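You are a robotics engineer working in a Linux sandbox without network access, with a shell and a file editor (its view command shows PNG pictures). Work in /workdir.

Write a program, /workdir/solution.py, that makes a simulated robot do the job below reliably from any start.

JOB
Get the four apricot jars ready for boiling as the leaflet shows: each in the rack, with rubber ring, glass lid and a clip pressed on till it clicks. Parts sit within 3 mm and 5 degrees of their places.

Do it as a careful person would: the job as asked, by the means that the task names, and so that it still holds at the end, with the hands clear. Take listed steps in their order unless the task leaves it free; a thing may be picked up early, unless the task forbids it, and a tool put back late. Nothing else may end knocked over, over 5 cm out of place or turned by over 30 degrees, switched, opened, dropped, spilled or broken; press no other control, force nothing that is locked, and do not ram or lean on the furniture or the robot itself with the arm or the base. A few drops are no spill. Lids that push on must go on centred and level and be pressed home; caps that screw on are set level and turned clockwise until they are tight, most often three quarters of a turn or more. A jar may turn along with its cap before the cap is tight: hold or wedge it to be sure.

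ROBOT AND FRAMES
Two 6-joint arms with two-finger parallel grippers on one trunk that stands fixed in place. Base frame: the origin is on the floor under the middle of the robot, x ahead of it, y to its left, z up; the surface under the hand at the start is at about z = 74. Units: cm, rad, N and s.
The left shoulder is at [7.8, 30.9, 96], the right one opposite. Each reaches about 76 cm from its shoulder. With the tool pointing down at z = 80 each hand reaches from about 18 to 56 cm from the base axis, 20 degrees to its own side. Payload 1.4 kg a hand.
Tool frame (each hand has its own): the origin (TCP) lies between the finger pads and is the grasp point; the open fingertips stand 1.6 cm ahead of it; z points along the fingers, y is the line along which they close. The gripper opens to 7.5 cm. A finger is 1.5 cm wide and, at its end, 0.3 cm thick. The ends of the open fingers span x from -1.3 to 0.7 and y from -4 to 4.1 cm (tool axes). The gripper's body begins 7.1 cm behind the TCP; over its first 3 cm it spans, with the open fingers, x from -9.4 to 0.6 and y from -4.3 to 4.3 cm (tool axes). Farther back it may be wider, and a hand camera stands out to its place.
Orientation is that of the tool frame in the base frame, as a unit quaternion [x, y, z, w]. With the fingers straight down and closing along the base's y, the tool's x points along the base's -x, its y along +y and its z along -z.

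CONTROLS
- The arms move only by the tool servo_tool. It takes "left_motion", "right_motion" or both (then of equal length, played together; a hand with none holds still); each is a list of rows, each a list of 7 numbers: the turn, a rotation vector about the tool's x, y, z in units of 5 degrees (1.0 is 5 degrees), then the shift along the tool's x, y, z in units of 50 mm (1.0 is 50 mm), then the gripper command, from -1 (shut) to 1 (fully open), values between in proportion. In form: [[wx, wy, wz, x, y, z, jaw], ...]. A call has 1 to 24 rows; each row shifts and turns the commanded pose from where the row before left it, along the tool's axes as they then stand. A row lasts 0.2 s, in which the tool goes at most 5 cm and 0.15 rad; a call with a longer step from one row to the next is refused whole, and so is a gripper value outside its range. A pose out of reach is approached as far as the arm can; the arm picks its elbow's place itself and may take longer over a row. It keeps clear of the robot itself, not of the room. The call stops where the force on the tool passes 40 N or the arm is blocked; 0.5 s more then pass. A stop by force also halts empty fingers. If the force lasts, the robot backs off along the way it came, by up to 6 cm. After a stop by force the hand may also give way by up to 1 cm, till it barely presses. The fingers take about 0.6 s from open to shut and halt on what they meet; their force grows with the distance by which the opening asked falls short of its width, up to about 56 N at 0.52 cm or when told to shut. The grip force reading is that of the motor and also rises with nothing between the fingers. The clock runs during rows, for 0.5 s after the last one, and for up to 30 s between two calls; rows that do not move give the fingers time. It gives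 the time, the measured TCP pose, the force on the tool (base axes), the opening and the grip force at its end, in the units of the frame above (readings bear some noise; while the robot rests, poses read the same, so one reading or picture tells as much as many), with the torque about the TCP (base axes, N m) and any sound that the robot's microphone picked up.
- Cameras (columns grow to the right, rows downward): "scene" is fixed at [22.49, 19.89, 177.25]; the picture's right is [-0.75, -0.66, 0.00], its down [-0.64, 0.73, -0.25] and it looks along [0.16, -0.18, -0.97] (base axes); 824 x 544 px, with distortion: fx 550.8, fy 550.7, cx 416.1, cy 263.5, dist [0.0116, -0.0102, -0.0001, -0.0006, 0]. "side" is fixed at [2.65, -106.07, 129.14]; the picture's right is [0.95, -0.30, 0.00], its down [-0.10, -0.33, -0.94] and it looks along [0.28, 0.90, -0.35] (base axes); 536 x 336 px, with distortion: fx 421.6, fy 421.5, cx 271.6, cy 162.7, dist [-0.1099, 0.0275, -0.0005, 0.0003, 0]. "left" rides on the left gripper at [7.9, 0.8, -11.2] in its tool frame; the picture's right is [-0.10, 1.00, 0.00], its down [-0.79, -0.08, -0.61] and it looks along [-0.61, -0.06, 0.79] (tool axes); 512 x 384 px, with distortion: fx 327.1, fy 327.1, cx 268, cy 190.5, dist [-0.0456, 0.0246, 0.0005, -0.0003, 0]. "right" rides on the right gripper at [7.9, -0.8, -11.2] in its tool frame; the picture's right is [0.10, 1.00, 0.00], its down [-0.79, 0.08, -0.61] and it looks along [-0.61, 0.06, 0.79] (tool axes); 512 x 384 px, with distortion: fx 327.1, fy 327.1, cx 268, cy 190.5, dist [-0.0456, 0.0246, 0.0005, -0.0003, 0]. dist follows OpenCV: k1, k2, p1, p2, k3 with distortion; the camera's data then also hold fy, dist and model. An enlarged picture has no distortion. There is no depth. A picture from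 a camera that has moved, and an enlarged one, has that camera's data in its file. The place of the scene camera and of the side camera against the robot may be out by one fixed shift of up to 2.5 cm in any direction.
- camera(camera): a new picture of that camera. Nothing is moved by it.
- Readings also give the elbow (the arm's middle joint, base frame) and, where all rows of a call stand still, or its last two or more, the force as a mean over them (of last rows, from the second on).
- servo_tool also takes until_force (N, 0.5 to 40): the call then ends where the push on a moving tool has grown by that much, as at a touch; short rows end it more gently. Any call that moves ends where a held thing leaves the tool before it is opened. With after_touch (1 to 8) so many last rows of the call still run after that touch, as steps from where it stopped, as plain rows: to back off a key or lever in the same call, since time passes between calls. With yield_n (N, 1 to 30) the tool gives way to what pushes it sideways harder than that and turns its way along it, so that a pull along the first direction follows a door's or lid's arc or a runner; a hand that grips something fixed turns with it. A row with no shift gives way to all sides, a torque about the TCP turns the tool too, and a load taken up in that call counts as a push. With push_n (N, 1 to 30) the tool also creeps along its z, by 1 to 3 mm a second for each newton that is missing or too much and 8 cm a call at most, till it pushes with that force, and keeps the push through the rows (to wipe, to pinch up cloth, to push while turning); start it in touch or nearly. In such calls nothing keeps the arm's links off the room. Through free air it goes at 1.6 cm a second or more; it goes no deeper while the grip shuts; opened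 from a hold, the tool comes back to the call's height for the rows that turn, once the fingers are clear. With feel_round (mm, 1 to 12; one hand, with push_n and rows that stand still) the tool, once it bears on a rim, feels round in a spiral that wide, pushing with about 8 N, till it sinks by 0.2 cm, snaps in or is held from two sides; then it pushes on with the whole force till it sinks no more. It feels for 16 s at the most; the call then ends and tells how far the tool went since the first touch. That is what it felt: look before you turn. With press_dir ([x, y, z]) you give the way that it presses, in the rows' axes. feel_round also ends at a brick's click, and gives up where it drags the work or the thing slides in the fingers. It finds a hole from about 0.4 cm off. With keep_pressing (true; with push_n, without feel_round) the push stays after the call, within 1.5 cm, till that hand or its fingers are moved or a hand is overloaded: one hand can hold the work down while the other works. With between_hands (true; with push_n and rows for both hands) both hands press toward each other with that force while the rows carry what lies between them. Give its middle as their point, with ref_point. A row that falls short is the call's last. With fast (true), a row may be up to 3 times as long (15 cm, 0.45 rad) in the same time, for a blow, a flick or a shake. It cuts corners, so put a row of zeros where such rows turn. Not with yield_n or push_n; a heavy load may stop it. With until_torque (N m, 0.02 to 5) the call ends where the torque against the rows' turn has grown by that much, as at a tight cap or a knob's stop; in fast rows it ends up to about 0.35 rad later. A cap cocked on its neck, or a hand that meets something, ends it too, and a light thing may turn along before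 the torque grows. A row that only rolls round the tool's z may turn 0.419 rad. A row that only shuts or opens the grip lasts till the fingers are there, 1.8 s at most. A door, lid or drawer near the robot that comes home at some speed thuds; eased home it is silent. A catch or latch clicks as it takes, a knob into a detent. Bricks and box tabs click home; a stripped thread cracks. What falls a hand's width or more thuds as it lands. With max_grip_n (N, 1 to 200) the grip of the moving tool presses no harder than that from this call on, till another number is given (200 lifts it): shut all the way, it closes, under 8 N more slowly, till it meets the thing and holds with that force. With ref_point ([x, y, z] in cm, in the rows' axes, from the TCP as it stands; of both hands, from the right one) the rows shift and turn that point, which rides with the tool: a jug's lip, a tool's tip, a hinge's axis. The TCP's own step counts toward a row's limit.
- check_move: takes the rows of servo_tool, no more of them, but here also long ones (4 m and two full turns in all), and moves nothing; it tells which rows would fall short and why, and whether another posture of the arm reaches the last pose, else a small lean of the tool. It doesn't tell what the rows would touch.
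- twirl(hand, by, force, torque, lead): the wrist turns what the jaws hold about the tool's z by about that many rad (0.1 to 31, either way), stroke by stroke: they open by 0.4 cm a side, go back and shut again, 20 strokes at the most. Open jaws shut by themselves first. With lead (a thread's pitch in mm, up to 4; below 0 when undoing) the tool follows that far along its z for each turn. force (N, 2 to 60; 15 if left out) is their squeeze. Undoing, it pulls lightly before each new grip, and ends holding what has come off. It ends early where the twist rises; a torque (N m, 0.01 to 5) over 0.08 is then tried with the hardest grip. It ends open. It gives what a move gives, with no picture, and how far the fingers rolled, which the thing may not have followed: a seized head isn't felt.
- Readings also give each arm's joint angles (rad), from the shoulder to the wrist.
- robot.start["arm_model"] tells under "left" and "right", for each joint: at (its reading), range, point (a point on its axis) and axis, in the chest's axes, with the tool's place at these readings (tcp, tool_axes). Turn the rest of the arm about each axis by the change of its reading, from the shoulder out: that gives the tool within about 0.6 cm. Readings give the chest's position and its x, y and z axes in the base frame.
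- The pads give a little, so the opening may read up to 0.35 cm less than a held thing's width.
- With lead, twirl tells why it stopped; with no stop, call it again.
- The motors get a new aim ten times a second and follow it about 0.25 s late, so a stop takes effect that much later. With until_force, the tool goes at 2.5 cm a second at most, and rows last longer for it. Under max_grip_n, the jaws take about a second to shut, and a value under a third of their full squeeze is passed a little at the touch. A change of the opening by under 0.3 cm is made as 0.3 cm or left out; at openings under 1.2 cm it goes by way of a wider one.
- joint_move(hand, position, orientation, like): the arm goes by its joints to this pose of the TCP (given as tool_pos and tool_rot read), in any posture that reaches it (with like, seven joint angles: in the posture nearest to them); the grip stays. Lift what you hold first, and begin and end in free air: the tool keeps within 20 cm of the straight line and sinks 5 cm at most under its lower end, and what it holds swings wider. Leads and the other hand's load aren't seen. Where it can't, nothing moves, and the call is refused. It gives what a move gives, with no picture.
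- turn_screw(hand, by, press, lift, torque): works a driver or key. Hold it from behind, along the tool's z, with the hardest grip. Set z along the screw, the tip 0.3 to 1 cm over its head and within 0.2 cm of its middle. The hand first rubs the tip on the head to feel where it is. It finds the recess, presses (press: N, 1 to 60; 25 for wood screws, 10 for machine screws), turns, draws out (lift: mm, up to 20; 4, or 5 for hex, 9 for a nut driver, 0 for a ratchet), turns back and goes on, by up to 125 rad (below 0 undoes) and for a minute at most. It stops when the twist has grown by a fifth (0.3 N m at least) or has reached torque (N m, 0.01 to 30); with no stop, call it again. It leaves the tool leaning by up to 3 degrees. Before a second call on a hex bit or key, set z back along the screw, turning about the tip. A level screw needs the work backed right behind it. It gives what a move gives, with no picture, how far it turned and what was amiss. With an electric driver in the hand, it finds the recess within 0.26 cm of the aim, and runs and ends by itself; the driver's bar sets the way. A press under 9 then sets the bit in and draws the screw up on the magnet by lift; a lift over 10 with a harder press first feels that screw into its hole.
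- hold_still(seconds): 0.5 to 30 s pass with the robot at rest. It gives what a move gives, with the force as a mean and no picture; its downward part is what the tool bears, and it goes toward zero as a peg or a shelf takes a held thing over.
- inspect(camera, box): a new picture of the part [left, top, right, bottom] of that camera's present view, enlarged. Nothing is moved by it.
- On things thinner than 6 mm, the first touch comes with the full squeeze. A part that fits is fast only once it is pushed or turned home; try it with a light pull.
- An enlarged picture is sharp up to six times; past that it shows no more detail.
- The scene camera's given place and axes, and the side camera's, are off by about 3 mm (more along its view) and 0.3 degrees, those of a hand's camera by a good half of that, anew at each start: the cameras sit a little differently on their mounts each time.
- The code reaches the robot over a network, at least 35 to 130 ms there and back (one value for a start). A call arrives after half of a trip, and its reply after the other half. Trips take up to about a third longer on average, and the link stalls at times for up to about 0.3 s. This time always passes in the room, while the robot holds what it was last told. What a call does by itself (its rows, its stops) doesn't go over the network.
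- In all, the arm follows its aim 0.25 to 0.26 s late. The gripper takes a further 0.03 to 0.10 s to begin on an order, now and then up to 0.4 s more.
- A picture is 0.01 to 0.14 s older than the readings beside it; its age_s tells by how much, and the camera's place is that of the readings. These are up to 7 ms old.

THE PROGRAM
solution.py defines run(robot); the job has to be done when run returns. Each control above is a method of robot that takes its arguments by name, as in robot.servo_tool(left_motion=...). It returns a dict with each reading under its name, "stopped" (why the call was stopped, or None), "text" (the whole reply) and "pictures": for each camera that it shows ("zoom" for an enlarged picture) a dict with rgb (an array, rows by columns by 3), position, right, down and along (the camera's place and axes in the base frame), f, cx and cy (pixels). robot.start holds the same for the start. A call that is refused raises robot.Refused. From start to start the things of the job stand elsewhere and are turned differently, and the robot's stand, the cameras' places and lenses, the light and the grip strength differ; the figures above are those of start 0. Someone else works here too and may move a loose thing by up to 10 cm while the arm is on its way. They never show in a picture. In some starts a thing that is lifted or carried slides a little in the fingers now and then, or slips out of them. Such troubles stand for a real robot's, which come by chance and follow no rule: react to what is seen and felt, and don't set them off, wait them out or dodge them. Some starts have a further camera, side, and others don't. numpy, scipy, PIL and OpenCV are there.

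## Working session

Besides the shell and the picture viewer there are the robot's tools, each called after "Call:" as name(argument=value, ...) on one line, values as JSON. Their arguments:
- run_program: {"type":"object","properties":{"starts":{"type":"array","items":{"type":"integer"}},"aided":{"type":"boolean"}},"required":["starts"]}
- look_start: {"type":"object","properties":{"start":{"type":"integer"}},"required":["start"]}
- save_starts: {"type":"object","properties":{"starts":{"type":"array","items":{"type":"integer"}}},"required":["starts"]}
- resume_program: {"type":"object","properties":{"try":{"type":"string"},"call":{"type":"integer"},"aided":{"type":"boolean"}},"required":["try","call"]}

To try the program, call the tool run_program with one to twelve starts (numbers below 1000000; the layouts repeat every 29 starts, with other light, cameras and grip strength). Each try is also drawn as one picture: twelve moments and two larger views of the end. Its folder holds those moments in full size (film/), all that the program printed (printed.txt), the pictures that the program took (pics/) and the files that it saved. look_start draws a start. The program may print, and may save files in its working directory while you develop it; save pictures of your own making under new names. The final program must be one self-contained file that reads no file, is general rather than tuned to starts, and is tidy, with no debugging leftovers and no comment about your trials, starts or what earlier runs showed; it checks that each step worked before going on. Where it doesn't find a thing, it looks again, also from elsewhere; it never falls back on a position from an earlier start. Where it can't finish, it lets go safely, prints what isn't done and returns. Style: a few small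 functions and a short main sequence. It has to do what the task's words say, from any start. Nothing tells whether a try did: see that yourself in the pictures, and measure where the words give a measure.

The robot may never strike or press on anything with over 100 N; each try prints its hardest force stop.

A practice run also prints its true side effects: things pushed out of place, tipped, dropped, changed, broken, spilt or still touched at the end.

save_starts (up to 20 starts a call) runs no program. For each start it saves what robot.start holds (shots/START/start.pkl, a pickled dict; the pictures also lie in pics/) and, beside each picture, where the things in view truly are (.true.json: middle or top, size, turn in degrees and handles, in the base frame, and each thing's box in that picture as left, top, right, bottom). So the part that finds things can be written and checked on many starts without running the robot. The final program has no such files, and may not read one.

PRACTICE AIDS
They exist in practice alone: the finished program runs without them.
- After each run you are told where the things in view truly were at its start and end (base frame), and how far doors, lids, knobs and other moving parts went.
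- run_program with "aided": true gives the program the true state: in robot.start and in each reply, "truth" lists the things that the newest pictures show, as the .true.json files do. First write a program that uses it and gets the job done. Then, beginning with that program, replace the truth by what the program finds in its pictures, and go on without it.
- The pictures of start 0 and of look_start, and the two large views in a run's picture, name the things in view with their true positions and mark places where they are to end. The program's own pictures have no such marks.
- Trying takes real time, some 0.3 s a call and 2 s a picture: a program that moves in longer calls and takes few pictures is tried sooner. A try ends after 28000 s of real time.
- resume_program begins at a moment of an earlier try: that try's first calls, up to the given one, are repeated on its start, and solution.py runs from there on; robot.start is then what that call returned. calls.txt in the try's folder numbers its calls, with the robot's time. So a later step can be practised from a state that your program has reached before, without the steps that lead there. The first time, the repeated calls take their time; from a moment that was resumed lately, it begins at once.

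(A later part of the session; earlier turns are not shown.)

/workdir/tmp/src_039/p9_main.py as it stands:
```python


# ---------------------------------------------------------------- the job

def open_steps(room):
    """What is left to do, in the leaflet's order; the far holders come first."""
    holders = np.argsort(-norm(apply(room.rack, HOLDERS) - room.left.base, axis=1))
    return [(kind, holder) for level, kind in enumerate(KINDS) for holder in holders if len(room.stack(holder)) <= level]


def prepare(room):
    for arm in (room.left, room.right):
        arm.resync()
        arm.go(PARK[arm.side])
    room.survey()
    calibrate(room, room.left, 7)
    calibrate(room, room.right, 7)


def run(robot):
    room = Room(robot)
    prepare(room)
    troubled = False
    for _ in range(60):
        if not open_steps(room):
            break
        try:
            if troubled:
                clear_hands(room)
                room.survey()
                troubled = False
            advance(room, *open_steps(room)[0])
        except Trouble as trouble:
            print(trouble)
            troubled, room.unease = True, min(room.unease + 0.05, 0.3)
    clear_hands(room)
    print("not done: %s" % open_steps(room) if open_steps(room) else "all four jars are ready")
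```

Call:
run_program(starts=[2,4,8,9,11,13,0,19,15,23], aided=true)

```text
start 2: the simulator could not run this start; take another

start 4: the program ran to its end; ended at 1617 s after 996 calls; force stops 0; side effects: none; picture: runs/043_start4/film.png
truly, at the start (base frame, cm): boiling rack middle [45.3, 19.2, 76.4], turned -10.0 degrees; apricot jar middle [28.8, 38.7, 79.0], turned -90.0 degrees; rubber ring middle [28.8, 48.5, 75.9], turned -90.0 degrees; glass lid middle [28.8, -0.5, 75.4], turned -90.0 degrees; apricot jar middle [36.6, 38.7, 79.0], turned -90.0 degrees; rubber ring middle [36.6, 48.5, 75.9], turned -90.0 degrees; glass lid middle [36.6, -0.5, 75.4], turned -90.0 degrees; apricot jar middle [44.4, 38.7, 79.0], turned -90.0 degrees; rubber ring middle [44.4, 48.5, 75.9], turned -90.0 degrees; glass lid middle [44.4, -0.5, 75.4], turned -90.0 degrees; apricot jar middle [60.7, 51.0, 78.2], turned 177.0 degrees; rubber ring middle [52.2, 48.5, 75.9], turned -90.0 degrees; glass lid middle [59.4, -0.7, 74.6], turned -19.0 degrees; spring clip middle [25.6, -9.6, 75.6], turned 52.0 degrees; spring clip middle [48.5, -10.8, 75.6], turned -58.0 degrees; spring clip middle [49.1, -18.4, 75.3], turned 35.0 degrees
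truly, at the end (base frame, cm): boiling rack middle [45.3, 19.2, 76.4], turned -10.0 degrees; apricot jar middle [41.4, 25.1, 79.1], turned -179.0 degrees; rubber ring middle [41.4, 25.1, 82.5], turned 168.0 degrees; glass lid middle [50.9, 23.3, 83.3], turned -36.0 degrees; apricot jar middle [49.4, 13.5, 79.1], turned -127.0 degrees; rubber ring middle [39.5, 15.3, 82.5], turned -148.0 degrees; glass lid middle [49.4, 13.6, 83.3], turned -74.0 degrees; apricot jar middle [51.0, 23.3, 79.1], turned -122.0 degrees; rubber ring middle [50.9, 23.3, 82.5], turned -120.0 degrees; glass lid middle [39.5, 15.4, 83.3], turned -95.0 degrees; apricot jar middle [39.5, 15.3, 79.1], turned 123.0 degrees; rubber ring middle [49.4, 13.6, 82.5], turned -140.0 degrees; glass lid middle [41.5, 25.0, 83.3], turned -4.0 degrees; spring clip middle [39.5, 15.3, 83.2], turned 170.0 degrees; spring clip middle [49.4, 13.5, 83.2], turned 170.0 degrees; spring clip middle [49.2, -18.4, 75.3], turned 33.0 degrees

start 8: the program ran to its end; ended at 1093 s after 707 calls; force stops 0; side effects: none; picture: runs/043_start8/film.png
truly, at the start (base frame, cm): boiling rack middle [51.8, 12.5, 76.4], turned -90.0 degrees; apricot jar middle [32.8, 34.9, 79.0], turned -94.0 degrees; rubber ring middle [33.5, 44.6, 75.9], turned -94.0 degrees; glass lid middle [30.8, -2.7, 75.3], turned -156.0 degrees; apricot jar middle [40.6, 34.3, 79.0], turned -94.0 degrees; rubber ring middle [41.3, 44.1, 75.9], turned -94.0 degrees; glass lid middle [40.4, -6.3, 75.4], turned -89.0 degrees; apricot jar middle [48.4, 33.8, 79.0], turned -94.0 degrees; rubber ring middle [49.1, 43.5, 75.9], turned -94.0 degrees; glass lid middle [48.2, -6.2, 75.4], turned -89.0 degrees; apricot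 jar middle [65.9, 40.2, 78.2], turned 178.0 degrees; rubber ring middle [56.9, 43.0, 75.9], turned -94.0 degrees; glass lid middle [66.6, -12.1, 74.6], turned 104.0 degrees; spring clip middle [36.8, -13.7, 75.6], turned 121.0 degrees; spring clip middle [40.8, -21.9, 75.5], turned -118.0 degrees; spring clip middle [44.4, -14.1, 75.6], turned 150.0 degrees
truly, at the end (base frame, cm): boiling rack middle [51.8, 12.5, 76.4], turned -90.0 degrees; apricot jar middle [56.9, 7.6, 79.1], turned -122.0 degrees; rubber ring middle [56.8, 17.5, 82.5], turned -118.0 degrees; glass lid middle [30.8, -2.7, 75.3], turned -156.0 degrees; apricot jar middle [56.8, 17.5, 79.1], turned -133.0 degrees; rubber ring middle [51.4, 20.2, 77.1], turned -136.0 degrees; glass lid middle [40.4, -6.3, 75.4], turned -89.0 degrees; apricot jar middle [46.9, 7.4, 79.1], turned -104.0 degrees; rubber ring middle [56.8, 7.6, 82.5], turned -139.0 degrees; glass lid middle [48.2, -6.2, 75.4], turned -89.0 degrees; apricot jar middle [46.8, 17.5, 79.1], turned 164.0 degrees; rubber ring middle [51.2, 5.7, 77.2], turned -92.0 degrees; glass lid middle [66.6, -12.1, 74.6], turned 104.0 degrees; spring clip middle [36.8, -13.7, 75.6], turned 121.0 degrees; spring clip middle [40.8, -21.9, 75.5], turned -118.0 degrees; spring clip middle [44.4, -14.1, 75.6], turned 150.0 degrees

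start 9: the program ran to its end; ended at 1905 s after 1171 calls; force stops 0; side effects: none; picture: runs/043_start9/film.png
truly, at the start (base frame, cm): boiling rack middle [56.6, 10.4, 76.4], turned -87.0 degrees; apricot jar middle [38.8, 28.7, 79.0], turned -90.0 degrees; rubber ring middle [38.8, 38.5, 75.9], turned -90.0 degrees; glass lid middle [34.4, -7.6, 75.1], turned -92.0 degrees; apricot jar middle [46.6, 28.7, 79.0], turned -90.0 degrees; rubber ring middle [46.6, 38.5, 75.9], turned -90.0 degrees; glass lid middle [43.1, -8.1, 75.4], turned 114.0 degrees; apricot jar middle [54.4, 28.7, 79.0], turned -90.0 degrees; rubber ring middle [54.4, 38.5, 75.9], turned -90.0 degrees; glass lid middle [54.4, -10.5, 75.4], turned -90.0 degrees; apricot jar middle [71.3, 39.1, 78.2], turned -145.0 degrees; rubber ring middle [62.2, 38.5, 75.9], turned -90.0 degrees; glass lid middle [64.3, -9.2, 75.4], turned -33.0 degrees; spring clip middle [40.0, -16.9, 75.6], turned -10.0 degrees; spring clip middle [51.7, -26.7, 75.4], turned 150.0 degrees; spring clip middle [38.8, -30.8, 74.8], turned -61.0 degrees
truly, at the end (base frame, cm): boiling rack middle [56.6, 10.4, 76.4], turned -87.0 degrees; apricot jar middle [61.9, 5.6, 79.1], turned -131.0 degrees; rubber ring middle [61.9, 5.7, 82.5], turned -147.0 degrees; glass lid middle [61.4, 15.6, 83.3], turned -26.0 degrees; apricot jar middle [52.0, 5.1, 79.1], turned -132.0 degrees; rubber ring middle [52.0, 5.1, 82.5], turned -153.0 degrees; glass lid middle [61.9, 5.7, 83.3], turned 103.0 degrees; apricot jar middle [61.4, 15.6, 79.1], turned -99.0 degrees; rubber ring middle [61.3, 15.6, 82.5], turned -128.0 degrees; glass lid middle [52.1, 5.2, 83.3], turned -124.0 degrees; apricot jar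 middle [51.3, 15.1, 79.1], turned -165.0 degrees; rubber ring middle [51.4, 15.1, 82.5], turned -117.0 degrees; glass lid middle [51.4, 15.2, 83.3], turned 3.0 degrees; spring clip middle [51.3, 15.1, 83.2], turned -87.0 degrees; spring clip middle [61.9, 5.6, 83.2], turned -91.0 degrees; spring clip middle [52.0, 5.1, 83.2], turned -86.0 degrees

start 11: the simulator could not run this start; take another

start 13: the program ran to its end; ended at 1656 s after 999 calls; force stops 0; side effects: none; picture: runs/043_start13/film.png
truly, at the start (base frame, cm): boiling rack middle [50.5, 4.8, 76.4], turned 91.0 degrees; apricot jar middle [31.4, 23.7, 79.0], turned 105.0 degrees; rubber ring middle [33.8, 33.5, 75.9], turned -90.0 degrees; glass lid middle [33.8, -15.5, 75.4], turned -90.0 degrees; apricot jar middle [41.6, 23.7, 79.0], turned -90.0 degrees; rubber ring middle [41.6, 33.5, 75.9], turned -90.0 degrees; glass lid middle [41.6, -15.5, 75.4], turned -90.0 degrees; apricot jar middle [49.4, 23.7, 79.0], turned -90.0 degrees; rubber ring middle [49.4, 33.5, 75.9], turned -90.0 degrees; glass lid middle [49.4, -15.5, 75.4], turned -90.0 degrees; apricot jar middle [63.5, 24.1, 78.6], turned -107.0 degrees; rubber ring middle [57.2, 33.5, 75.9], turned -90.0 degrees; glass lid middle [62.8, -17.5, 75.1], turned 114.0 degrees; spring clip middle [28.1, -26.7, 75.6], turned -83.0 degrees; spring clip middle [33.8, -36.0, 74.8], turned -28.0 degrees; spring clip middle [43.9, -30.7, 75.6], turned -19.0 degrees
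truly, at the end (base frame, cm): boiling rack middle [50.5, 4.8, 76.4], turned 91.0 degrees; apricot jar middle [45.6, -0.3, 79.1], turned 125.0 degrees; rubber ring middle [55.4, 10.0, 82.5], turned -137.0 degrees; glass lid middle [55.7, 0.0, 83.3], turned -68.0 degrees; apricot jar middle [55.7, -0.1, 79.1], turned -85.0 degrees; rubber ring middle [55.7, -0.1, 82.5], turned -126.0 degrees; glass lid middle [55.4, 10.0, 83.3], turned -67.0 degrees; apricot jar middle [55.4, 10.0, 79.1], turned -94.0 degrees; rubber ring middle [45.4, 9.8, 82.5], turned -123.0 degrees; glass lid middle [45.5, -0.3, 83.3], turned -93.0 degrees; apricot jar middle [45.5, 9.8, 79.1], turned -143.0 degrees; rubber ring middle [45.6, -0.2, 82.5], turned -132.0 degrees; glass lid middle [45.4, 9.8, 83.3], turned 159.0 degrees; spring clip middle [55.4, 10.0, 83.2], turned 91.0 degrees; spring clip middle [45.5, 9.8, 83.2], turned -89.0 degrees; spring clip middle [45.6, -0.3, 83.2], turned -89.0 degrees

start 0: the simulator could not run this start; take another

start 19: the program ran to its end; ended at 1794 s after 1090 calls; force stops 0; side effects: none; picture: runs/043_start19/film.png
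truly, at the start (base frame, cm): boiling rack middle [56.6, 25.3, 76.4], turned -92.0 degrees; apricot jar middle [37.2, 45.4, 79.0], turned -114.0 degrees; rubber ring middle [38.8, 53.5, 75.9], turned -90.0 degrees; glass lid middle [37.0, 7.7, 75.3], turned 65.0 degrees; apricot jar middle [46.6, 43.7, 79.0], turned -90.0 degrees; rubber ring middle [46.6, 53.5, 75.9], turned -90.0 degrees; glass lid middle [46.6, 4.5, 75.4], turned -90.0 degrees; apricot jar middle [54.4, 43.7, 79.0], turned -90.0 degrees; rubber ring middle [54.4, 53.5, 75.9], turned -90.0 degrees; glass lid middle [54.4, 4.5, 75.4], turned -90.0 degrees; apricot jar middle [65.6, 46.3, 79.0], turned -91.0 degrees; rubber ring middle [62.2, 53.5, 75.9], turned -90.0 degrees; glass lid middle [66.7, 1.1, 75.2], turned -90.0 degrees; spring clip middle [55.0, -14.6, 74.8], turned -22.0 degrees; spring clip middle [47.3, -13.7, 75.7], turned 101.0 degrees; spring clip middle [47.4, -5.0, 75.6], turned 176.0 degrees
truly, at the end (base frame, cm): boiling rack middle [56.6, 25.3, 76.4], turned -92.0 degrees; apricot jar middle [51.4, 20.6, 79.1], turned -149.0 degrees; rubber ring middle [51.4, 20.7, 82.5], turned -125.0 degrees; glass lid middle [51.4, 20.7, 83.3], turned 81.0 degrees; apricot jar middle [61.8, 30.1, 79.1], turned -148.0 degrees; rubber ring middle [61.8, 30.0, 82.5], turned -143.0 degrees; glass lid middle [61.8, 30.0, 83.3], turned -95.0 degrees; apricot jar middle [61.4, 20.1, 79.1], turned -121.0 degrees; rubber ring middle [61.3, 20.1, 82.5], turned -132.0 degrees; glass lid middle [61.4, 20.1, 83.3], turned -77.0 degrees; apricot jar middle [51.8, 30.6, 79.1], turned -120.0 degrees; rubber ring middle [51.7, 30.6, 82.5], turned -104.0 degrees; glass lid middle [51.8, 30.6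, 83.3], turned -72.0 degrees; spring clip middle [51.4, 20.6, 83.2], turned -92.0 degrees; spring clip middle [51.8, 30.6, 83.2], turned 88.0 degrees; spring clip middle [61.4, 20.1, 83.2], turned -94.0 degrees

start 15: the program ran to its end; ended at 2057 s after 1195 calls; force stops 0; side effects: none; picture: runs/043_start15/film.png
truly, at the start (base frame, cm): boiling rack middle [51.8, 5.5, 76.4], turned 1.0 degrees; apricot jar middle [37.2, 24.4, 79.0], turned -93.0 degrees; rubber ring middle [37.7, 34.2, 75.9], turned -93.0 degrees; glass lid middle [37.5, -12.7, 75.4], turned -2.0 degrees; apricot jar middle [45.0, 24.0, 79.0], turned -93.0 degrees; rubber ring middle [45.5, 33.8, 75.9], turned -93.0 degrees; glass lid middle [46.2, -13.6, 75.4], turned 94.0 degrees; apricot jar middle [52.8, 23.6, 79.0], turned -93.0 degrees; rubber ring middle [53.3, 33.3, 75.9], turned -93.0 degrees; glass lid middle [54.4, -15.5, 75.4], turned -90.0 degrees; apricot jar middle [66.1, 22.9, 78.7], turned 37.0 degrees; rubber ring middle [61.1, 32.9, 75.9], turned -93.0 degrees; glass lid middle [67.8, -11.9, 75.0], turned -122.0 degrees; spring clip middle [35.9, -22.9, 75.6], turned -134.0 degrees; spring clip middle [43.8, -28.6, 75.6], turned -53.0 degrees; spring clip middle [51.0, -25.4, 75.6], turned 92.0 degrees
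truly, at the end (base frame, cm): boiling rack middle [51.8, 5.5, 76.4], turned 1.0 degrees; apricot jar middle [56.9, 0.7, 79.1], turned -105.0 degrees; rubber ring middle [46.8, 10.4, 82.5], turned -124.0 degrees; glass lid middle [56.6, 10.5, 83.3], turned 28.0 degrees; apricot jar middle [47.0, 0.3, 79.1], turned -116.0 degrees; rubber ring middle [56.7, 10.5, 82.5], turned -121.0 degrees; glass lid middle [56.9, 0.7, 83.3], turned 104.0 degrees; apricot jar middle [56.7, 10.5, 79.1], turned -120.0 degrees; rubber ring middle [56.9, 0.8, 82.5], turned -118.0 degrees; glass lid middle [46.9, 0.3, 83.3], turned -72.0 degrees; apricot jar middle [46.8, 10.3, 79.1], turned 16.0 degrees; rubber ring middle [47.0, 0.4, 82.5], turned -134.0 degrees; glass lid middle [46.8, 10.3, 83.3], turned -92.0 degrees; spring clip middle [56.9, 0.7, 83.2], turned -179.0 degrees; spring clip middle [46.8, 10.3, 83.2], turned -178.0 degrees; spring clip middle [47.0, 0.3, 83.2], turned -178.0 degrees

start 23: the program ran to its end; ended at 1536 s after 925 calls; force stops 1, the hardest at 40 N; side effects: none; picture: runs/043_start23/film.png
truly, at the start (base frame, cm): boiling rack middle [40.0, 19.0, 76.4], turned -90.0 degrees; apricot jar middle [23.8, 38.7, 79.0], turned -90.0 degrees; rubber ring middle [23.8, 48.5, 75.9], turned -90.0 degrees; glass lid middle [23.6, 0.6, 75.4], turned -88.0 degrees; apricot jar middle [31.6, 38.7, 79.0], turned -90.0 degrees; rubber ring middle [31.6, 48.5, 75.9], turned -90.0 degrees; glass lid middle [31.4, 0.8, 75.4], turned -88.0 degrees; apricot jar middle [39.4, 38.7, 79.0], turned -90.0 degrees; rubber ring middle [39.4, 48.5, 75.9], turned -90.0 degrees; glass lid middle [39.2, 1.0, 75.4], turned -88.0 degrees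; apricot jar middle [47.6, 40.2, 79.0], turned 7.0 degrees; rubber ring middle [47.2, 48.5, 75.9], turned -90.0 degrees; glass lid middle [54.0, 1.1, 74.6], turned 118.0 degrees; spring clip middle [19.0, -7.4, 75.4], turned -132.0 degrees; spring clip middle [30.5, -12.3, 75.6], turned 162.0 degrees; spring clip middle [40.1, -8.0, 75.6], turned -149.0 degrees
truly, at the end (base frame, cm): boiling rack middle [40.0, 19.0, 76.4], turned -90.0 degrees; apricot jar middle [35.0, 24.1, 79.1], turned -89.0 degrees; rubber ring middle [35.1, 24.1, 82.5], turned 171.0 degrees; glass lid middle [34.9, 23.3, 83.5], turned -43.0 degrees; apricot jar middle [35.1, 14.1, 79.1], turned -165.0 degrees; rubber ring middle [35.1, 14.1, 82.5], turned -127.0 degrees; glass lid middle [44.9, 14.1, 83.3], turned -69.0 degrees; apricot jar middle [45.0, 14.1, 79.1], turned -115.0 degrees; rubber ring middle [45.0, 24.2, 82.5], turned -116.0 degrees; glass lid middle [35.2, 14.1, 83.3], turned -70.0 degrees; apricot jar middle [45.0, 24.1, 79.1], turned -8.0 degrees; rubber ring middle [45.0, 14.1, 82.5], turned -124.0 degrees; glass lid middle [44.9, 24.2, 83.3], turned 122.0 degrees; spring clip middle [18.8, -9.6, 75.3], turned -164.0 degrees; spring clip middle [35.1, 14.1, 83.2], turned -91.0 degrees; spring clip middle [45.0, 14.1, 83.2], turned -90.0 degrees
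```

```bash
cd /workdir && ls runs | grep 043; for s in 4 8 9 13 19 15 23; do echo == $s; tail -n 12 runs/043_start$s/printed.txt | cut -c1-220; done; cat dev/lg.sh dev/tr.sh
```

```text
043_start0
043_start11
043_start13
043_start15
043_start19
043_start2
043_start23
043_start4
043_start8
043_start9
== 4
== 8
== 9
== 13
== 19
== 15
== 23
#!/bin/bash
# lg.sh run start [from-pattern]
f=/workdir/runs/$1_start$2/log.txt
grep -v "^  File\|^    [a-z~^]\|^     " $f | awk -v p="${3:-.}" 'f||$0~p{f=1;print}' | sed 's/\[ */[/g; s/  */ /g; s/ \]/]/g' | cut -c1-200
#!/bin/bash
sed 's/\[ */[/g; s/  */ /g; s/ \]/]/g; s/\. / /g; s/\.\]/]/g' /workdir/runs/$1_start$2/log.txt | cut -c1-${3:-170}
```

```bash
cd /workdir && cat src/p8_skills.py src/p9_main.py
```

```text
# ---------------------------------------------------------------- getting to know the arms

def park(room, arm):
    if room.rack is None:
        arm.resync()
        arm.go(PARK[arm.side])
    elif norm(arm.miss(PARK[arm.side])) > 6:
        travel(room, arm, PARK[arm.side])


def find_fingers(arm):
    """Correct the camera's mount by where the open fingers show in its picture."""
    tips = search(arm.look(apply(arm.T, CUBE * [1, 4.8, 2])), "fingers", [arm.T], 0.8, [0.003] * 3 + [0.4] * 3)
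    if tips.score > 0.45:
        arm.mount = inv(tips.T) @ arm.T @ arm.mount


def outlooks(room, arm):
    """Roomy poses from which the hand's camera sees the rack, with their joint angles."""
    middle, obstacles, found = room.rack[:3, 3], room.obstacles(), []
    for yaw, back, z, lean in itertools.product(YAWS, (0, 7, 14, 22, 30), (88, 95), (0.1, 0.35, 0.6)):
        T = aim(yaw, lean, middle * [1, 1, 0] + rot(Z * yaw) @ [-back, 0, z])
        u, view = arm.solve(T, 0.2), View(arm.wide.picture, T @ arm.mount)
        if u is not None and view.inside(view.project(middle), 70) and min(clearance(T, OPEN, obstacles)) > 5:
            found.append((u, T))
    return found


def sight_rack(room, arm, trust, zoom=True):
    """The hand camera's true pose and its weight, judged by the rack's holes; None if too few show."""
    view = arm.look(apply(room.rack, circle(12, 0)) if zoom else None)
    match = match_holes(view, room.rack, trust)
    if match is None or len(match[0]) < 12:
        return None
    arm.white = white_of(view, room.rack) if not arm.sightings else arm.white
    return camera_from_holes(view, room.rack, *match)


def calibrate(room, arm, count):
    """Learn the arm's errors from looks at the rack out of postures that differ as much as they can."""
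    find_fingers(arm)
    options, visited = outlooks(room, arm), []
    while options and len(arm.sightings) < count and len(visited) < count + 4:
        if arm.sightings:
            u, T = max(options, key=lambda option: min(norm((option[0] - other) * [1.5, 1.5, 1.5, 1, 1, 0.6]) for other in visited))
        else:
            u, T = min(options, key=lambda option: norm(option[1][:3, 3] - room.rack[:3, 3] - Z * 30) + 5 * abs(option[0][5]))
        options = [option for option in options if norm(option[0] - u) > 0.2]
        visited.append(u)
        with contextlib.suppress(Trouble):
            travel(room, arm, T)
            sighting = sight_rack(room, arm, 1.0 if arm.sightings else 0.2, zoom=bool(arm.sightings))
            if sighting:
                arm.learn(*sighting)
    park(room, arm)


def look_around(room, kind):
    """Search with the hands' cameras for what the fixed camera does not show."""
    sides = [(room.left, 34), (room.right, -20)][::1 if kind in ("jar", "ring") else -1]
    for arm, y in sides:
        for yaw in (0, 0.9, -0.9):
            if room.missing(kind):
                travel(room, arm, aim(yaw, 0.15, (31, y, 95)))
                room.find(arm, arm.look(), [kind], 2)
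        park(room, arm)


# ---------------------------------------------------------------- taking and setting down

LYING = {"jar": [np.eye(3), rot(Y * np.pi / 2), rot(X * np.pi / 2)], "ring": [np.eye(3)], "lid": [np.eye(3)], "clip": [rot(X * roll * DEG) for roll in (0, 65, 90, -65, -90, 180)]}
DROP = {"jar": -0.2, "ring": 1.05, "lid": 0.1, "clip": 0.1}
IN_VIEW = {"jar": 0.75, "ring": 1.0, "lid": 1.0, "clip": 1.0}
GATE = {"jar": 3.6, "ring": 1.5, "lid": 1.8, "clip": 3.0}


def close_up(arm, kind, T):
    return arm.look(Thing(kind, T).middle + CUBE * [4.3, 4.3, 4.5 if kind == "jar" else 2])


def locate(arm, kind, T, within=1.5, others=()):
    """The thing expected at T, or else in one of the other poses, as the hand's camera sees it from here, or None."""
    view = close_up(arm, kind, T)
    thing = recognise(view, kind, [T], within, CLOSELY)
    if len(others) and thing.score < 0.45:
        thing = likeliest_of([thing, recognise(view, kind, [T, *others], within, FREELY)])
    return thing if thing.score > SURE else None


def expect(arm, thing, within):
    seen = locate(arm, thing.kind, thing.T, within)
    if seen is None:
        raise Trouble("a %s is not where it was seen" % thing.kind)
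    return seen


def vantage(room, arm, hover, points, share):
    """The nearest pose behind a hover from which the hand's camera sees that share of the points."""
    ahead, obstacles = unit((hover @ arm.mount)[:3, 2] * [1, 1, 0]), cKDTree(room.obstacles())

    def rate(T):
        view, way = View(arm.wide.picture, T @ arm.mount), norm(T - hover)
        free = way == 0 or arm.solve(T, 0.03) is not None and leeway(arm, T, obstacles) > 1.2
        return min(view.inside(view.project(points), 8).mean(), share) - 0.015 * way - (not free)

    return best([shift(Z * up - ahead * back) @ hover for back in range(0, 21, 2) for up in (0, 4)], rate)[1]


def sink(arm, T, point, height):
    """From a hover, bring a point of the hand to that height straight above where T has it."""
    if norm(arm.miss(T, point)[:2]) > 0.6:
        arm.go(arm.above(T, point, max(height + 1.5, -arm.miss(T, point)[2])))
    above = arm.above(T, point, height)
    stopped = arm.stroke(above, point)
    arm.trim(above, point)
    return stopped


def lower(arm, T, point, gate):
    """Straight down from a hover till the point of the hand is where T has it, lined up at the gate's height."""
    stopped = sink(arm, T, point, gate) or arm.stroke(T, point, speed=0.7)
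    if not stopped and arm.miss(T, point)[2] < -0.15:
        stopped = arm.stroke(T, point)
    if stopped or arm.miss(T, point)[2] < -0.6:
        raise Trouble("the %s hand met something on its way down" % arm.side)
    arm.trim(T, point, tries=2)


def rise(arm, height, point=(0, 0, 0)):
    arm.stroke(shift(Z * height) @ arm.T, point, speed=1.5)


def sits(thing, seat, play):
    """Whether a thing is level and down in its seat, and no farther than play from its middle."""
    off = thing.middle - Thing(thing.kind, seat).middle
    return norm(off[:2]) < play and abs(off[2]) < 0.45 and thing.tilt < 4.5 * DEG


def found_seated(room, thing):
    """Note a thing as seated if it turns out to sit in a holder that was left in doubt."""
    for holder in list(room.touched):
        if room.due(holder) == thing.kind != "clip" and sits(thing, room.seat(thing.kind, holder), 0.7):
            room.settle(thing, holder)
    return thing.holder is not None


def approach(room, arm, thing, T, pad):
    """Hover over a thing with the hand at T in its frame; tells whether it lies as was thought."""
    travel(room, arm, vantage(room, arm, arm.above(thing.T @ T, pad, HOVER), thing.points, IN_VIEW[thing.kind]))
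    others = [Thing(thing.kind, resting(thing.kind, R, thing.foot)) for R in rests(thing.kind)]
    seen = locate(arm, thing.kind, thing.T, 2.5, [other.T for other in others if thing.kind == "clip" or lying(other) == lying(thing)])
    if seen is None or any(clash(seen, other) for other in room.things if other is not thing):
        room.mirages = room.mirages + [thing] if thing.score < 0.3 else room.mirages
        raise Trouble("a %s is not where it was seen" % thing.kind)
    change, thing.T, thing.score = inv(thing.T) @ seen.T, seen.T, seen.score
    return not found_seated(room, thing) and norm(change[:3, 3]) < 2 and norm(rotvec(change)) < 14 * DEG


def open_gap(arm, ring, grip):
    """Push a ring against its peg, so that a finger fits in on the other side."""
    lower(arm, ring.T @ astride(grip), grip.pad, 2.0)
    arm.jaws(5.8, rows=2)
    arm.jaws(6.6)
    rise(arm, 3.0, grip.pad)
    arm.jaws(grip.opening)
    arm.go(arm.above(ring.T @ grip.T, grip.pad, 4.5))
    arm.stroke(arm.above(ring.T @ grip.T, grip.pad, 2.5), grip.pad)
    ring.T = expect(arm, ring, 1.5).T


def take_hold(room, arm, thing, grip):
    """Shut the fingers on a thing; from here on it is the arm's load."""
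    arm.jaws(0, grip.force)
    if not grip.widths[0] < arm.width < grip.widths[1]:
        arm.jaws(grip.opening, rows=2)
        raise Trouble("the fingers missed a %s" % thing.kind)
    held = inv(arm.T) @ thing.T
    if thing.kind == "clip":
        across = held[:3, np.abs(held[1, :3]).argmax()]
        held = shift(grip.pad) @ turn(np.cross(across, Y) * np.sign(across[1])) @ shift(-grip.pad) @ held
    arm.source = thing
    arm.load, arm.grip = Thing(thing.kind, shift(-Y * apply(held @ grip.T, grip.pad)[1]) @ held), grip
    room.things = [other for other in room.things if other is not thing]


def pick(room, arm, thing, grip):
    """Lift a thing; False if it lay otherwise than was thought, so that the move has to be planned again."""
    arm.jaws(OPEN if thing.kind == "ring" else grip.opening)
    if not approach(room, arm, thing, astride(grip) if thing.kind == "ring" else grip.T, grip.pad):
        return False
    if thing.kind == "ring":
        open_gap(arm, thing, grip)
        if found_seated(room, thing):
            return False
    elif thing.kind != "jar":
        sink(arm, thing.T @ grip.T, grip.pad, 3.0)
        thing.T = (locate(arm, thing.kind, thing.T, 1.0) or thing).T
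    lower(arm, thing.T @ grip.T, grip.pad, 1.5 if thing.kind == "ring" else 2.5)
    take_hold(room, arm, thing, grip)
    rise(arm, 4.0, grip.pad)
    return True


def check_load(arm):
    """See how the load sits in the fingers now."""
    load, T, pad = arm.load, arm.T, shift(arm.grip.pad)
    view = close_up(arm, load.kind, T @ load.T)
    slides = ([np.eye(4)] + [shift(way) for way in (0.6 * X, -0.6 * X, -0.6 * Z, 0.6 * Z, 1.2 * Z)]
              + [pad @ turn(Y * angle) @ inv(pad) for angle in (0.2, -0.2, 0.45, -0.45)])
    fits = [fit(view, load.kind, T @ slide @ load.T, [0.05, 0.08, 0.05, 0.3, 0.08, 0.3], T[:3, :3]) for slide in slides]
    seen = max(fits, key=lambda thing: thing.score + 0.03 * (thing is fits[0]))
    if seen.score < 0.17 or seen.colour < 0.06 or arm.width < arm.grip.widths[0]:
        raise Trouble("a %s has slipped in the fingers" % load.kind)
    if load.kind == "jar" and lying(arm.source):
        seen = likeliest_of(both_ways(view, seen))
    load.T = inv(T) @ seen.T


def hold_over(room, arm, goal):
    travel(room, arm, arm.above(goal @ inv(arm.load.T), arm.load.T[:3, 3], HOVER + (arm.load.kind == "clip")))
    check_load(arm)


def carry(room, arm, goals):
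    """Bring the load over the handiest of the goals, and return that one."""
    rating, goal = best_goal(room, arm, arm.load, arm.load.T, arm.grip.opening, goals)
    if rating == -np.inf:
        raise Trouble("the %s cannot be set down as it is held" % arm.load.kind)
    hold_over(room, arm, goal)
    if (arm.T @ arm.load.T)[:3, 2] @ goal[:3, 2] < 0:
        raise Trouble("the %s is held the wrong way round" % arm.load.kind)
    return goal


def release(room, arm):
    """Let go of the load and rise; it is a loose thing again."""
    thing = Thing(arm.load.kind, arm.T @ arm.load.T, 1.0)
    arm.jaws(max(arm.grip.opening, 1.6), rows=2)
    arm.load = None
    room.things.append(thing)
    rise(arm, HOVER - 0.5, arm.grip.pad)
    return thing


def set_down(room, arm, goals):
    goal = carry(room, arm, goals)
    lower(arm, goal @ inv(arm.load.T), arm.load.T[:3, 3], 2.5)
    thing = release(room, arm)
    thing.T = settled(thing.kind, goal)


def hand_over(room, holder):
    """Pass the clip from the right hand to the left, which takes it across its legs; returns its goals."""
    giver, taker = room.right, room.left
    check_load(giver)
    grip, goals = plan_take(room, holder)
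    travel(room, giver, plan_meeting(room, grip))
    check_load(giver)
    clip = Thing("clip", giver.T @ giver.load.T)
    taker.jaws(OPEN)
    travel(room, taker, taker.above(clip.T @ grip.T, grip.pad, HOVER))
    clip = expect(taker, clip, 2.5)
    sink(taker, clip.T @ grip.T, grip.pad, 3.5)
    clip = expect(taker, clip, 1.0)
    lower(taker, clip.T @ grip.T, grip.pad, 2.5)
    take_hold(room, taker, clip, grip)
    giver.jaws(4.0, rows=2)
    giver.load = None
    giver.go(giver.T @ shift(-Z * 7), speed=2)
    park(room, giver)
    return goals


# ---------------------------------------------------------------- putting the jars together

def true_seat(room, arm, kind, holder):
    """The seat's place as the hand's camera shows it: by the rack's holes for a jar, else by the part below."""
    seat = room.seat(kind, holder)[:3, 3]
    if kind == "jar":
        travel(room, arm, vantage(room, arm, arm.T, apply(room.rack, DISC), 0.6))
        sighting = sight_rack(room, arm, 0.3)
        place = sighting and apply(arm.T @ arm.mount @ inv(sighting[0]), seat)
    else:
        below = room.stack(holder)[-1]
        seen, top = locate(arm, below.kind, below.T, 1.0), JAR_TOP * (below.kind == "jar")
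        place = seen and apply(seen.T, Z * top) + Z * (SEAT[kind] - SEAT[below.kind] - top)
    if place is None or norm(place - seat) > 1.3:
        room.doubt(holder)
        raise Trouble("the seat for a %s is not where it was" % kind)
    return place


def press(arm):
    """Push the held clip straight down, harder and harder, till it is heard to snap on; then let up."""
    point = arm.load.T[:3, 3]
    arm.stroke(shift(-Z * 0.5) @ arm.T, point)
    start, touch = arm.u, arm.T
    for force in range(5, 30, 3):
        stopped = arm.bear(start, point, [force] * 3)
        if arm.snapped or stopped or norm(arm.miss(touch, point)[:2]) > 0.5 + 0.025 * force:
            break
    arm.bear(start, point, force * (not stopped) * np.array([0.6, 0.3, 0.1, 0, 0]))


def put_in(arm, goal):
    kind = arm.load.kind
    lower(arm, shift(Z * DROP[kind]) @ goal @ inv(arm.load.T), arm.load.T[:3, 3], GATE[kind])


def snap_on(room, arm, holder, goal):
    """Line the clip up from close above and press it on. It only takes in the lid's very middle."""
    arm.snapped = False
    for nudge in (0, 0, 0.2, -0.2):
        sink(arm, goal @ inv(arm.load.T), arm.load.T[:3, 3], GATE["clip"] + 0.5)
        check_load(arm)
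        goal = pose(goal[:3, :3], true_seat(room, arm, "clip", holder))
        put_in(arm, goal @ shift(Y * nudge))
        press(arm)
        if arm.snapped:
            return
        rise(arm, GATE["clip"] + 1.5, arm.load.T[:3, 3])
    raise Trouble("a clip did not snap on")


def seat_load(room, arm, holder):
    """Bring the load down into its seat, a clip till it snaps on; returns its pose there."""
    kind = arm.load.kind
    goal = carry(room, arm, turned(room.seat(kind, holder), kind))
    goal = pose(goal[:3, :3], true_seat(room, arm, kind, holder))
    if norm((goal - arm.T @ arm.load.T)[:2, 3]) > 1.6:
        hold_over(room, arm, goal)
    room.touched.add(holder)
    if kind == "clip":
        snap_on(room, arm, holder, goal)
    else:
        put_in(arm, goal)
    return goal


def install(room, arm, holder):
    """Put the load in its seat and check that it sits there. If it lies askew it counts as loose."""
    goal = seat_load(room, arm, holder)
    thing = release(room, arm)
    if thing.kind != "clip":
        travel(room, arm, vantage(room, arm, arm.T, thing.points, IN_VIEW[thing.kind]))
        leaning = [resting(thing.kind, R, Thing(thing.kind, goal).foot) for R in rests(thing.kind)[:9]]
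        seen = locate(arm, thing.kind, goal, 1.5, leaning)
        if seen is None:
            raise Trouble("a %s is not where it was put" % thing.kind)
        thing.T = seen.T
    if thing.kind == "clip" or sits(thing, goal, 0.8 if thing.kind == "jar" else 0.4):
        room.settle(thing, holder)


def advance(room, kind, holder):
    """Make one move towards getting a thing of that kind into the holder."""
    if not room.loose(kind):
        look_around(room, kind)
    move = plan(room, kind, holder)
    park(room, room.right if move.arm is room.left else room.left)
    if not pick(room, move.arm, move.thing, move.grip):
        return
    arm, goals = (move.arm, move.goals) if move.goals else (room.left, hand_over(room, holder))
    if norm(goals[0][:3, 3] - room.seat(kind, holder)[:3, 3]) < 1:
        install(room, arm, holder)
    else:
        set_down(room, arm, goals)


def clear_hands(room):
    """After a trouble: get both hands out of the way and empty."""
    for arm in (room.right, room.left):
        if arm.T[2, 3] < 92:
            arm.jaws(arm.asked)
            rise(arm, 6.5)
        if arm.load and arm.width < arm.grip.widths[0]:
            arm.load = None
        if arm.load:
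            with contextlib.suppress(Trouble):
                check_load(arm)
            put_aside(room, arm)
        park(room, arm)


def put_aside(room, arm):
    """Set the load down on a free spot, as near as may be to where it came from."""
    load = arm.load
    lie = [rot(Z * yaw) @ R for yaw in YAWS for R in LYING[load.kind]]
    for spot in itertools.islice(free_spots(room, load, arm.source.middle[:2]), 20):
        rating, goal = best_goal(room, arm, load, load.T, arm.grip.opening, [resting(load.kind, R, spot) for R in lie])
        if rating > -np.inf:
            travel(room, arm, arm.above(goal @ inv(load.T), load.T[:3, 3], 4))
            arm.stroke(goal @ inv(load.T), load.T[:3, 3], speed=0.7)
            release(room, arm)
            return
    raise Trouble("there is no place for the %s in the %s hand" % (load.kind, arm.side))


# ---------------------------------------------------------------- the job

PATIENCE = 24


def open_steps(room):
    """What is left to do, in the leaflet's order; the far holders come first."""
    far = np.zeros(len(HOLDERS)) if room.rack is None else norm(apply(room.rack, HOLDERS) - room.left.base, axis=1)
    return [(kind, holder) for level, kind in enumerate(KINDS) for holder in np.argsort(-far).tolist()
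            if len(room.stack(holder)) <= level]


def get_ready(room):
    """With the hands empty and parked, find the things; get to know the arms if that is not done yet."""
    clear_hands(room)
    room.survey()
    for arm in (room.left, room.right):
        if len(arm.sightings) < 4:
            calibrate(room, arm, 7)


def run(robot):
    room, ready, tries = Room(robot), False, collections.Counter()
    while open_steps(room) and tries[open_steps(room)[0]] < PATIENCE:
        step = open_steps(room)[0]
        room.unease = 0.04 * min(tries[step], 10)
        tries[step] += 1
        try:
            if ready:
                advance(room, *step)
            else:
                get_ready(room)
            ready = True
        except (Trouble, robot.Refused) as trouble:
            print(trouble)
            ready = False
    with contextlib.suppress(Trouble, robot.Refused):
        clear_hands(room)
    print("not done:", open_steps(room)) if open_steps(room) else print("all four jars are ready")
```

```bash
cd /workdir && for s in 0 2 11; do ls -la runs/043_start$s | head; wc -l runs/043_start$s/log.txt; tail -3 runs/043_start$s/log.txt; done; free -g; for s in 4 8 9 13 19 15 23; do echo == $s; grep -n -i "trouble\|missed\|askew\|not done\|ready\|Error" runs/043_start$s/log.txt | cut -c1-160; done
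```

```text
total 24
drwxr-xr-x  4 agent agent 4096 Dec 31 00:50 .
drwxr-xr-x 90 agent agent 4096 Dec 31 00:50 ..
drwxr-xr-x  2 agent agent 4096 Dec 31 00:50 .link
-rw-r--r--  1 agent agent  431 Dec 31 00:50 log.txt
drwxr-xr-x  2 agent agent 4096 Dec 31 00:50 pics
-rw-r--r--  1 agent agent    0 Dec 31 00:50 printed.txt
-rw-r--r--  1 agent agent  188 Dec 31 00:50 solution.py
3 runs/043_start0/log.txt
   2      f go      n18 want [-1421.  -196.    67.  -220.    13.  -312.] short [ -2. -12.   4.  -3.   1.   3.] p [ 21.09 -60.04  99.74] cmd [ -7.  14. -15. -19.  15.  15.] F [-0.4, 3.2, -0.3]
   4      f go      n19 want [ 845.  -36. -139. -188.   10. -442.] short [  4. -13.  -1.   4.   3.  -1.] p [15.1  62.09 99.59] cmd [  9.  13. -20. -12. -11. -13.] F [-0.6, -3.7, -1.2]
   7 rack [43.41 10.76 74.9 ] 85.9 [-1.69  1.06  0.  ]
total 24
drwxr-xr-x  4 agent agent 4096 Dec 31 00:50 .
drwxr-xr-x 90 agent agent 4096 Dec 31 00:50 ..
drwxr-xr-x  2 agent agent 4096 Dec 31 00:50 .link
-rw-r--r--  1 agent agent  425 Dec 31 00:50 log.txt
drwxr-xr-x  2 agent agent 4096 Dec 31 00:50 pics
-rw-r--r--  1 agent agent    0 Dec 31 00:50 printed.txt
-rw-r--r--  1 agent agent  188 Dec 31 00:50 solution.py
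3 runs/043_start2/log.txt
   2      f go      n17 want [-1316.   -55.    95.  -388.     9.  -210.] short [ -4. -16.   2.   0.  -4.  -1.] p [ 21.11 -60.07  99.54] cmd [ -9.  10. -17. -16.  10.  11.] F [-0.4, 3.2, -0.7]
   4      f go      n19 want [ 887.  -44. -136. -185.   11. -401.] short [-2. -8. -1.  1. -3. -4.] p [14.98 62.03 99.7 ] cmd [  3.  18. -20. -15. -17. -16.] F [-0.1, -1.8, -1.9]
   7 rack [43.83  9.21 74.9 ] 90.6 [-0.57  0.91  0.  ]
total 24
drwxr-xr-x  4 agent agent 4096 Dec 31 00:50 .
drwxr-xr-x 90 agent agent 4096 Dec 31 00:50 ..
drwxr-xr-x  2 agent agent 4096 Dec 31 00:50 .link
-rw-r--r--  1 agent agent  425 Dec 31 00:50 log.txt
drwxr-xr-x  2 agent agent 4096 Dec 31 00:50 pics
-rw-r--r--  1 agent agent    0 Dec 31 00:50 printed.txt
-rw-r--r--  1 agent agent  188 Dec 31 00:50 solution.py
3 runs/043_start11/log.txt
   2      f go      n19 want [-1613.  -129.   -19.  -198.     8.  -502.] short [-1. -9. -4.  5. -5.  5.] p [ 20.96 -60.1   99.62] cmd [ -6.  17. -23. -11.   9.  17.] F [-2.1, 3.4, -2.2]
   4      f go      n19 want [ 813.  -44. -135. -193.   13. -471.] short [ -2. -11.   0.  -1.  -5.  -6.] p [15.   62.04 99.66] cmd [  3.  15. -19. -17. -19. -18.] F [-0.6, -2.7, -1.7]
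   7 rack [52.3   9.15 74.9 ] 84.2 [ 1.1  -0.35  0.  ]
               total        used        free      shared  buff/cache   available
Mem:               3           0           2           0           0           3
Swap:              0           0           0
== 4
195: 213   ASKEW ring
290: 308   ASKEW ring
345: 365   ASKEW ring
438: 453   MISSED width 0.0 F [1.1, -0.1, 0.6]
439: 455 TROUBLE/PRINT the fingers missed a lid
634: 652 TROUBLE/PRINT the left hand met something on its way down
680: 702 TROUBLE/PRINT the left hand met something on its way down
926: 951 TROUBLE/PRINT the right hand was held up on its way
936: 960 TROUBLE/PRINT the right hand was held up on its way
947: 969 TROUBLE/PRINT the right hand was held up on its way
957: 978 TROUBLE/PRINT the right hand was held up on its way
967: 987 TROUBLE/PRINT the right hand was held up on its way
977: 996 TROUBLE/PRINT the right hand was held up on its way
== 8
96: 117 TROUBLE/PRINT the left hand met something on its way down
171: 204 TROUBLE/PRINT a jar is not where it was seen
242: 286 TROUBLE/PRINT a ring is not where it was put
333: 388 TROUBLE/PRINT a ring is not where it was put
368: 436 TROUBLE/PRINT the left hand met something on its way down
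422: 499   ASKEW ring
479: 563 TROUBLE/PRINT no ring can be taken
511: 611 TROUBLE/PRINT no ring can be taken
543: 659 TROUBLE/PRINT no ring can be taken
575: 707 TROUBLE/PRINT no ring can be taken
== 9
199: 214   ASKEW ring
221: 237 TROUBLE/PRINT the left hand met something on its way down
387: 410 TROUBLE/PRINT a lid has slipped in the fingers
426: 456   ASKEW lid
479: 506 TROUBLE/PRINT the left hand met something on its way down
639: 665 TROUBLE/PRINT the left hand met something on its way down
931: 957 TROUBLE/PRINT the left hand met something on its way down
975:1003 TROUBLE/PRINT the left hand met something on its way down
1140:1171 TROUBLE/PRINT all four jars are ready
== 13
91: 114 TROUBLE/PRINT the left hand met something on its way down
129: 167 TROUBLE/PRINT a jar is not where it was seen
269: 318   ASKEW ring
968: 999 TROUBLE/PRINT all four jars are ready
== 19
92: 113   ASKEW jar
125: 145   ASKEW jar
158: 178   ASKEW jar
185: 205   ASKEW jar
346: 360   ASKEW ring
435: 449   ASKEW ring
507: 517   ASKEW lid
602: 603   ASKEW lid
721: 722 TROUBLE/PRINT a clip is not where it was seen
810: 813 TROUBLE/PRINT the left hand met something on its way down
1080:1090 TROUBLE/PRINT all four jars are ready
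== 15
232: 246   ASKEW ring
287: 302   ASKEW ring
307: 323 TROUBLE/PRINT the left hand met something on its way down
503: 521 TROUBLE/PRINT a clip is not where it was seen
632: 660 TROUBLE/PRINT the left hand met something on its way down
828: 859 TROUBLE/PRINT the right hand met something on its way down
946: 977 TROUBLE/PRINT the left hand met something on its way down
993:1025 TROUBLE/PRINT the left hand met something on its way down
1069:1100 TROUBLE/PRINT the left hand met something on its way down
1163:1195 TROUBLE/PRINT all four jars are ready
== 23
226: 245   ASKEW ring
449: 458   ASKEW lid
537: 546 TROUBLE/PRINT the left hand met something on its way down
594: 607 TROUBLE/PRINT a clip is not where it was seen
657: 675 TROUBLE/PRINT the left hand met something on its way down
799: 821   MISSED width 0.0 F [1.4, 1.9, -1.9]
800: 823 TROUBLE/PRINT the fingers missed a clip
809: 834 TROUBLE/PRINT no clip can be taken
818: 845 TROUBLE/PRINT no clip can be taken
837: 866   MISSED width 0.0 F [-0.7, -0.1, -0.4]
838: 868 TROUBLE/PRINT the fingers missed a clip
862: 894   MISSED width 0.0 F [0.9, -0.6, -1.1]
863: 896 TROUBLE/PRINT the fingers missed a clip
888: 923   MISSED width 0.0 F [0.9, 0.3, -0.5]
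889: 925 TROUBLE/PRINT the fingers missed a clip
```

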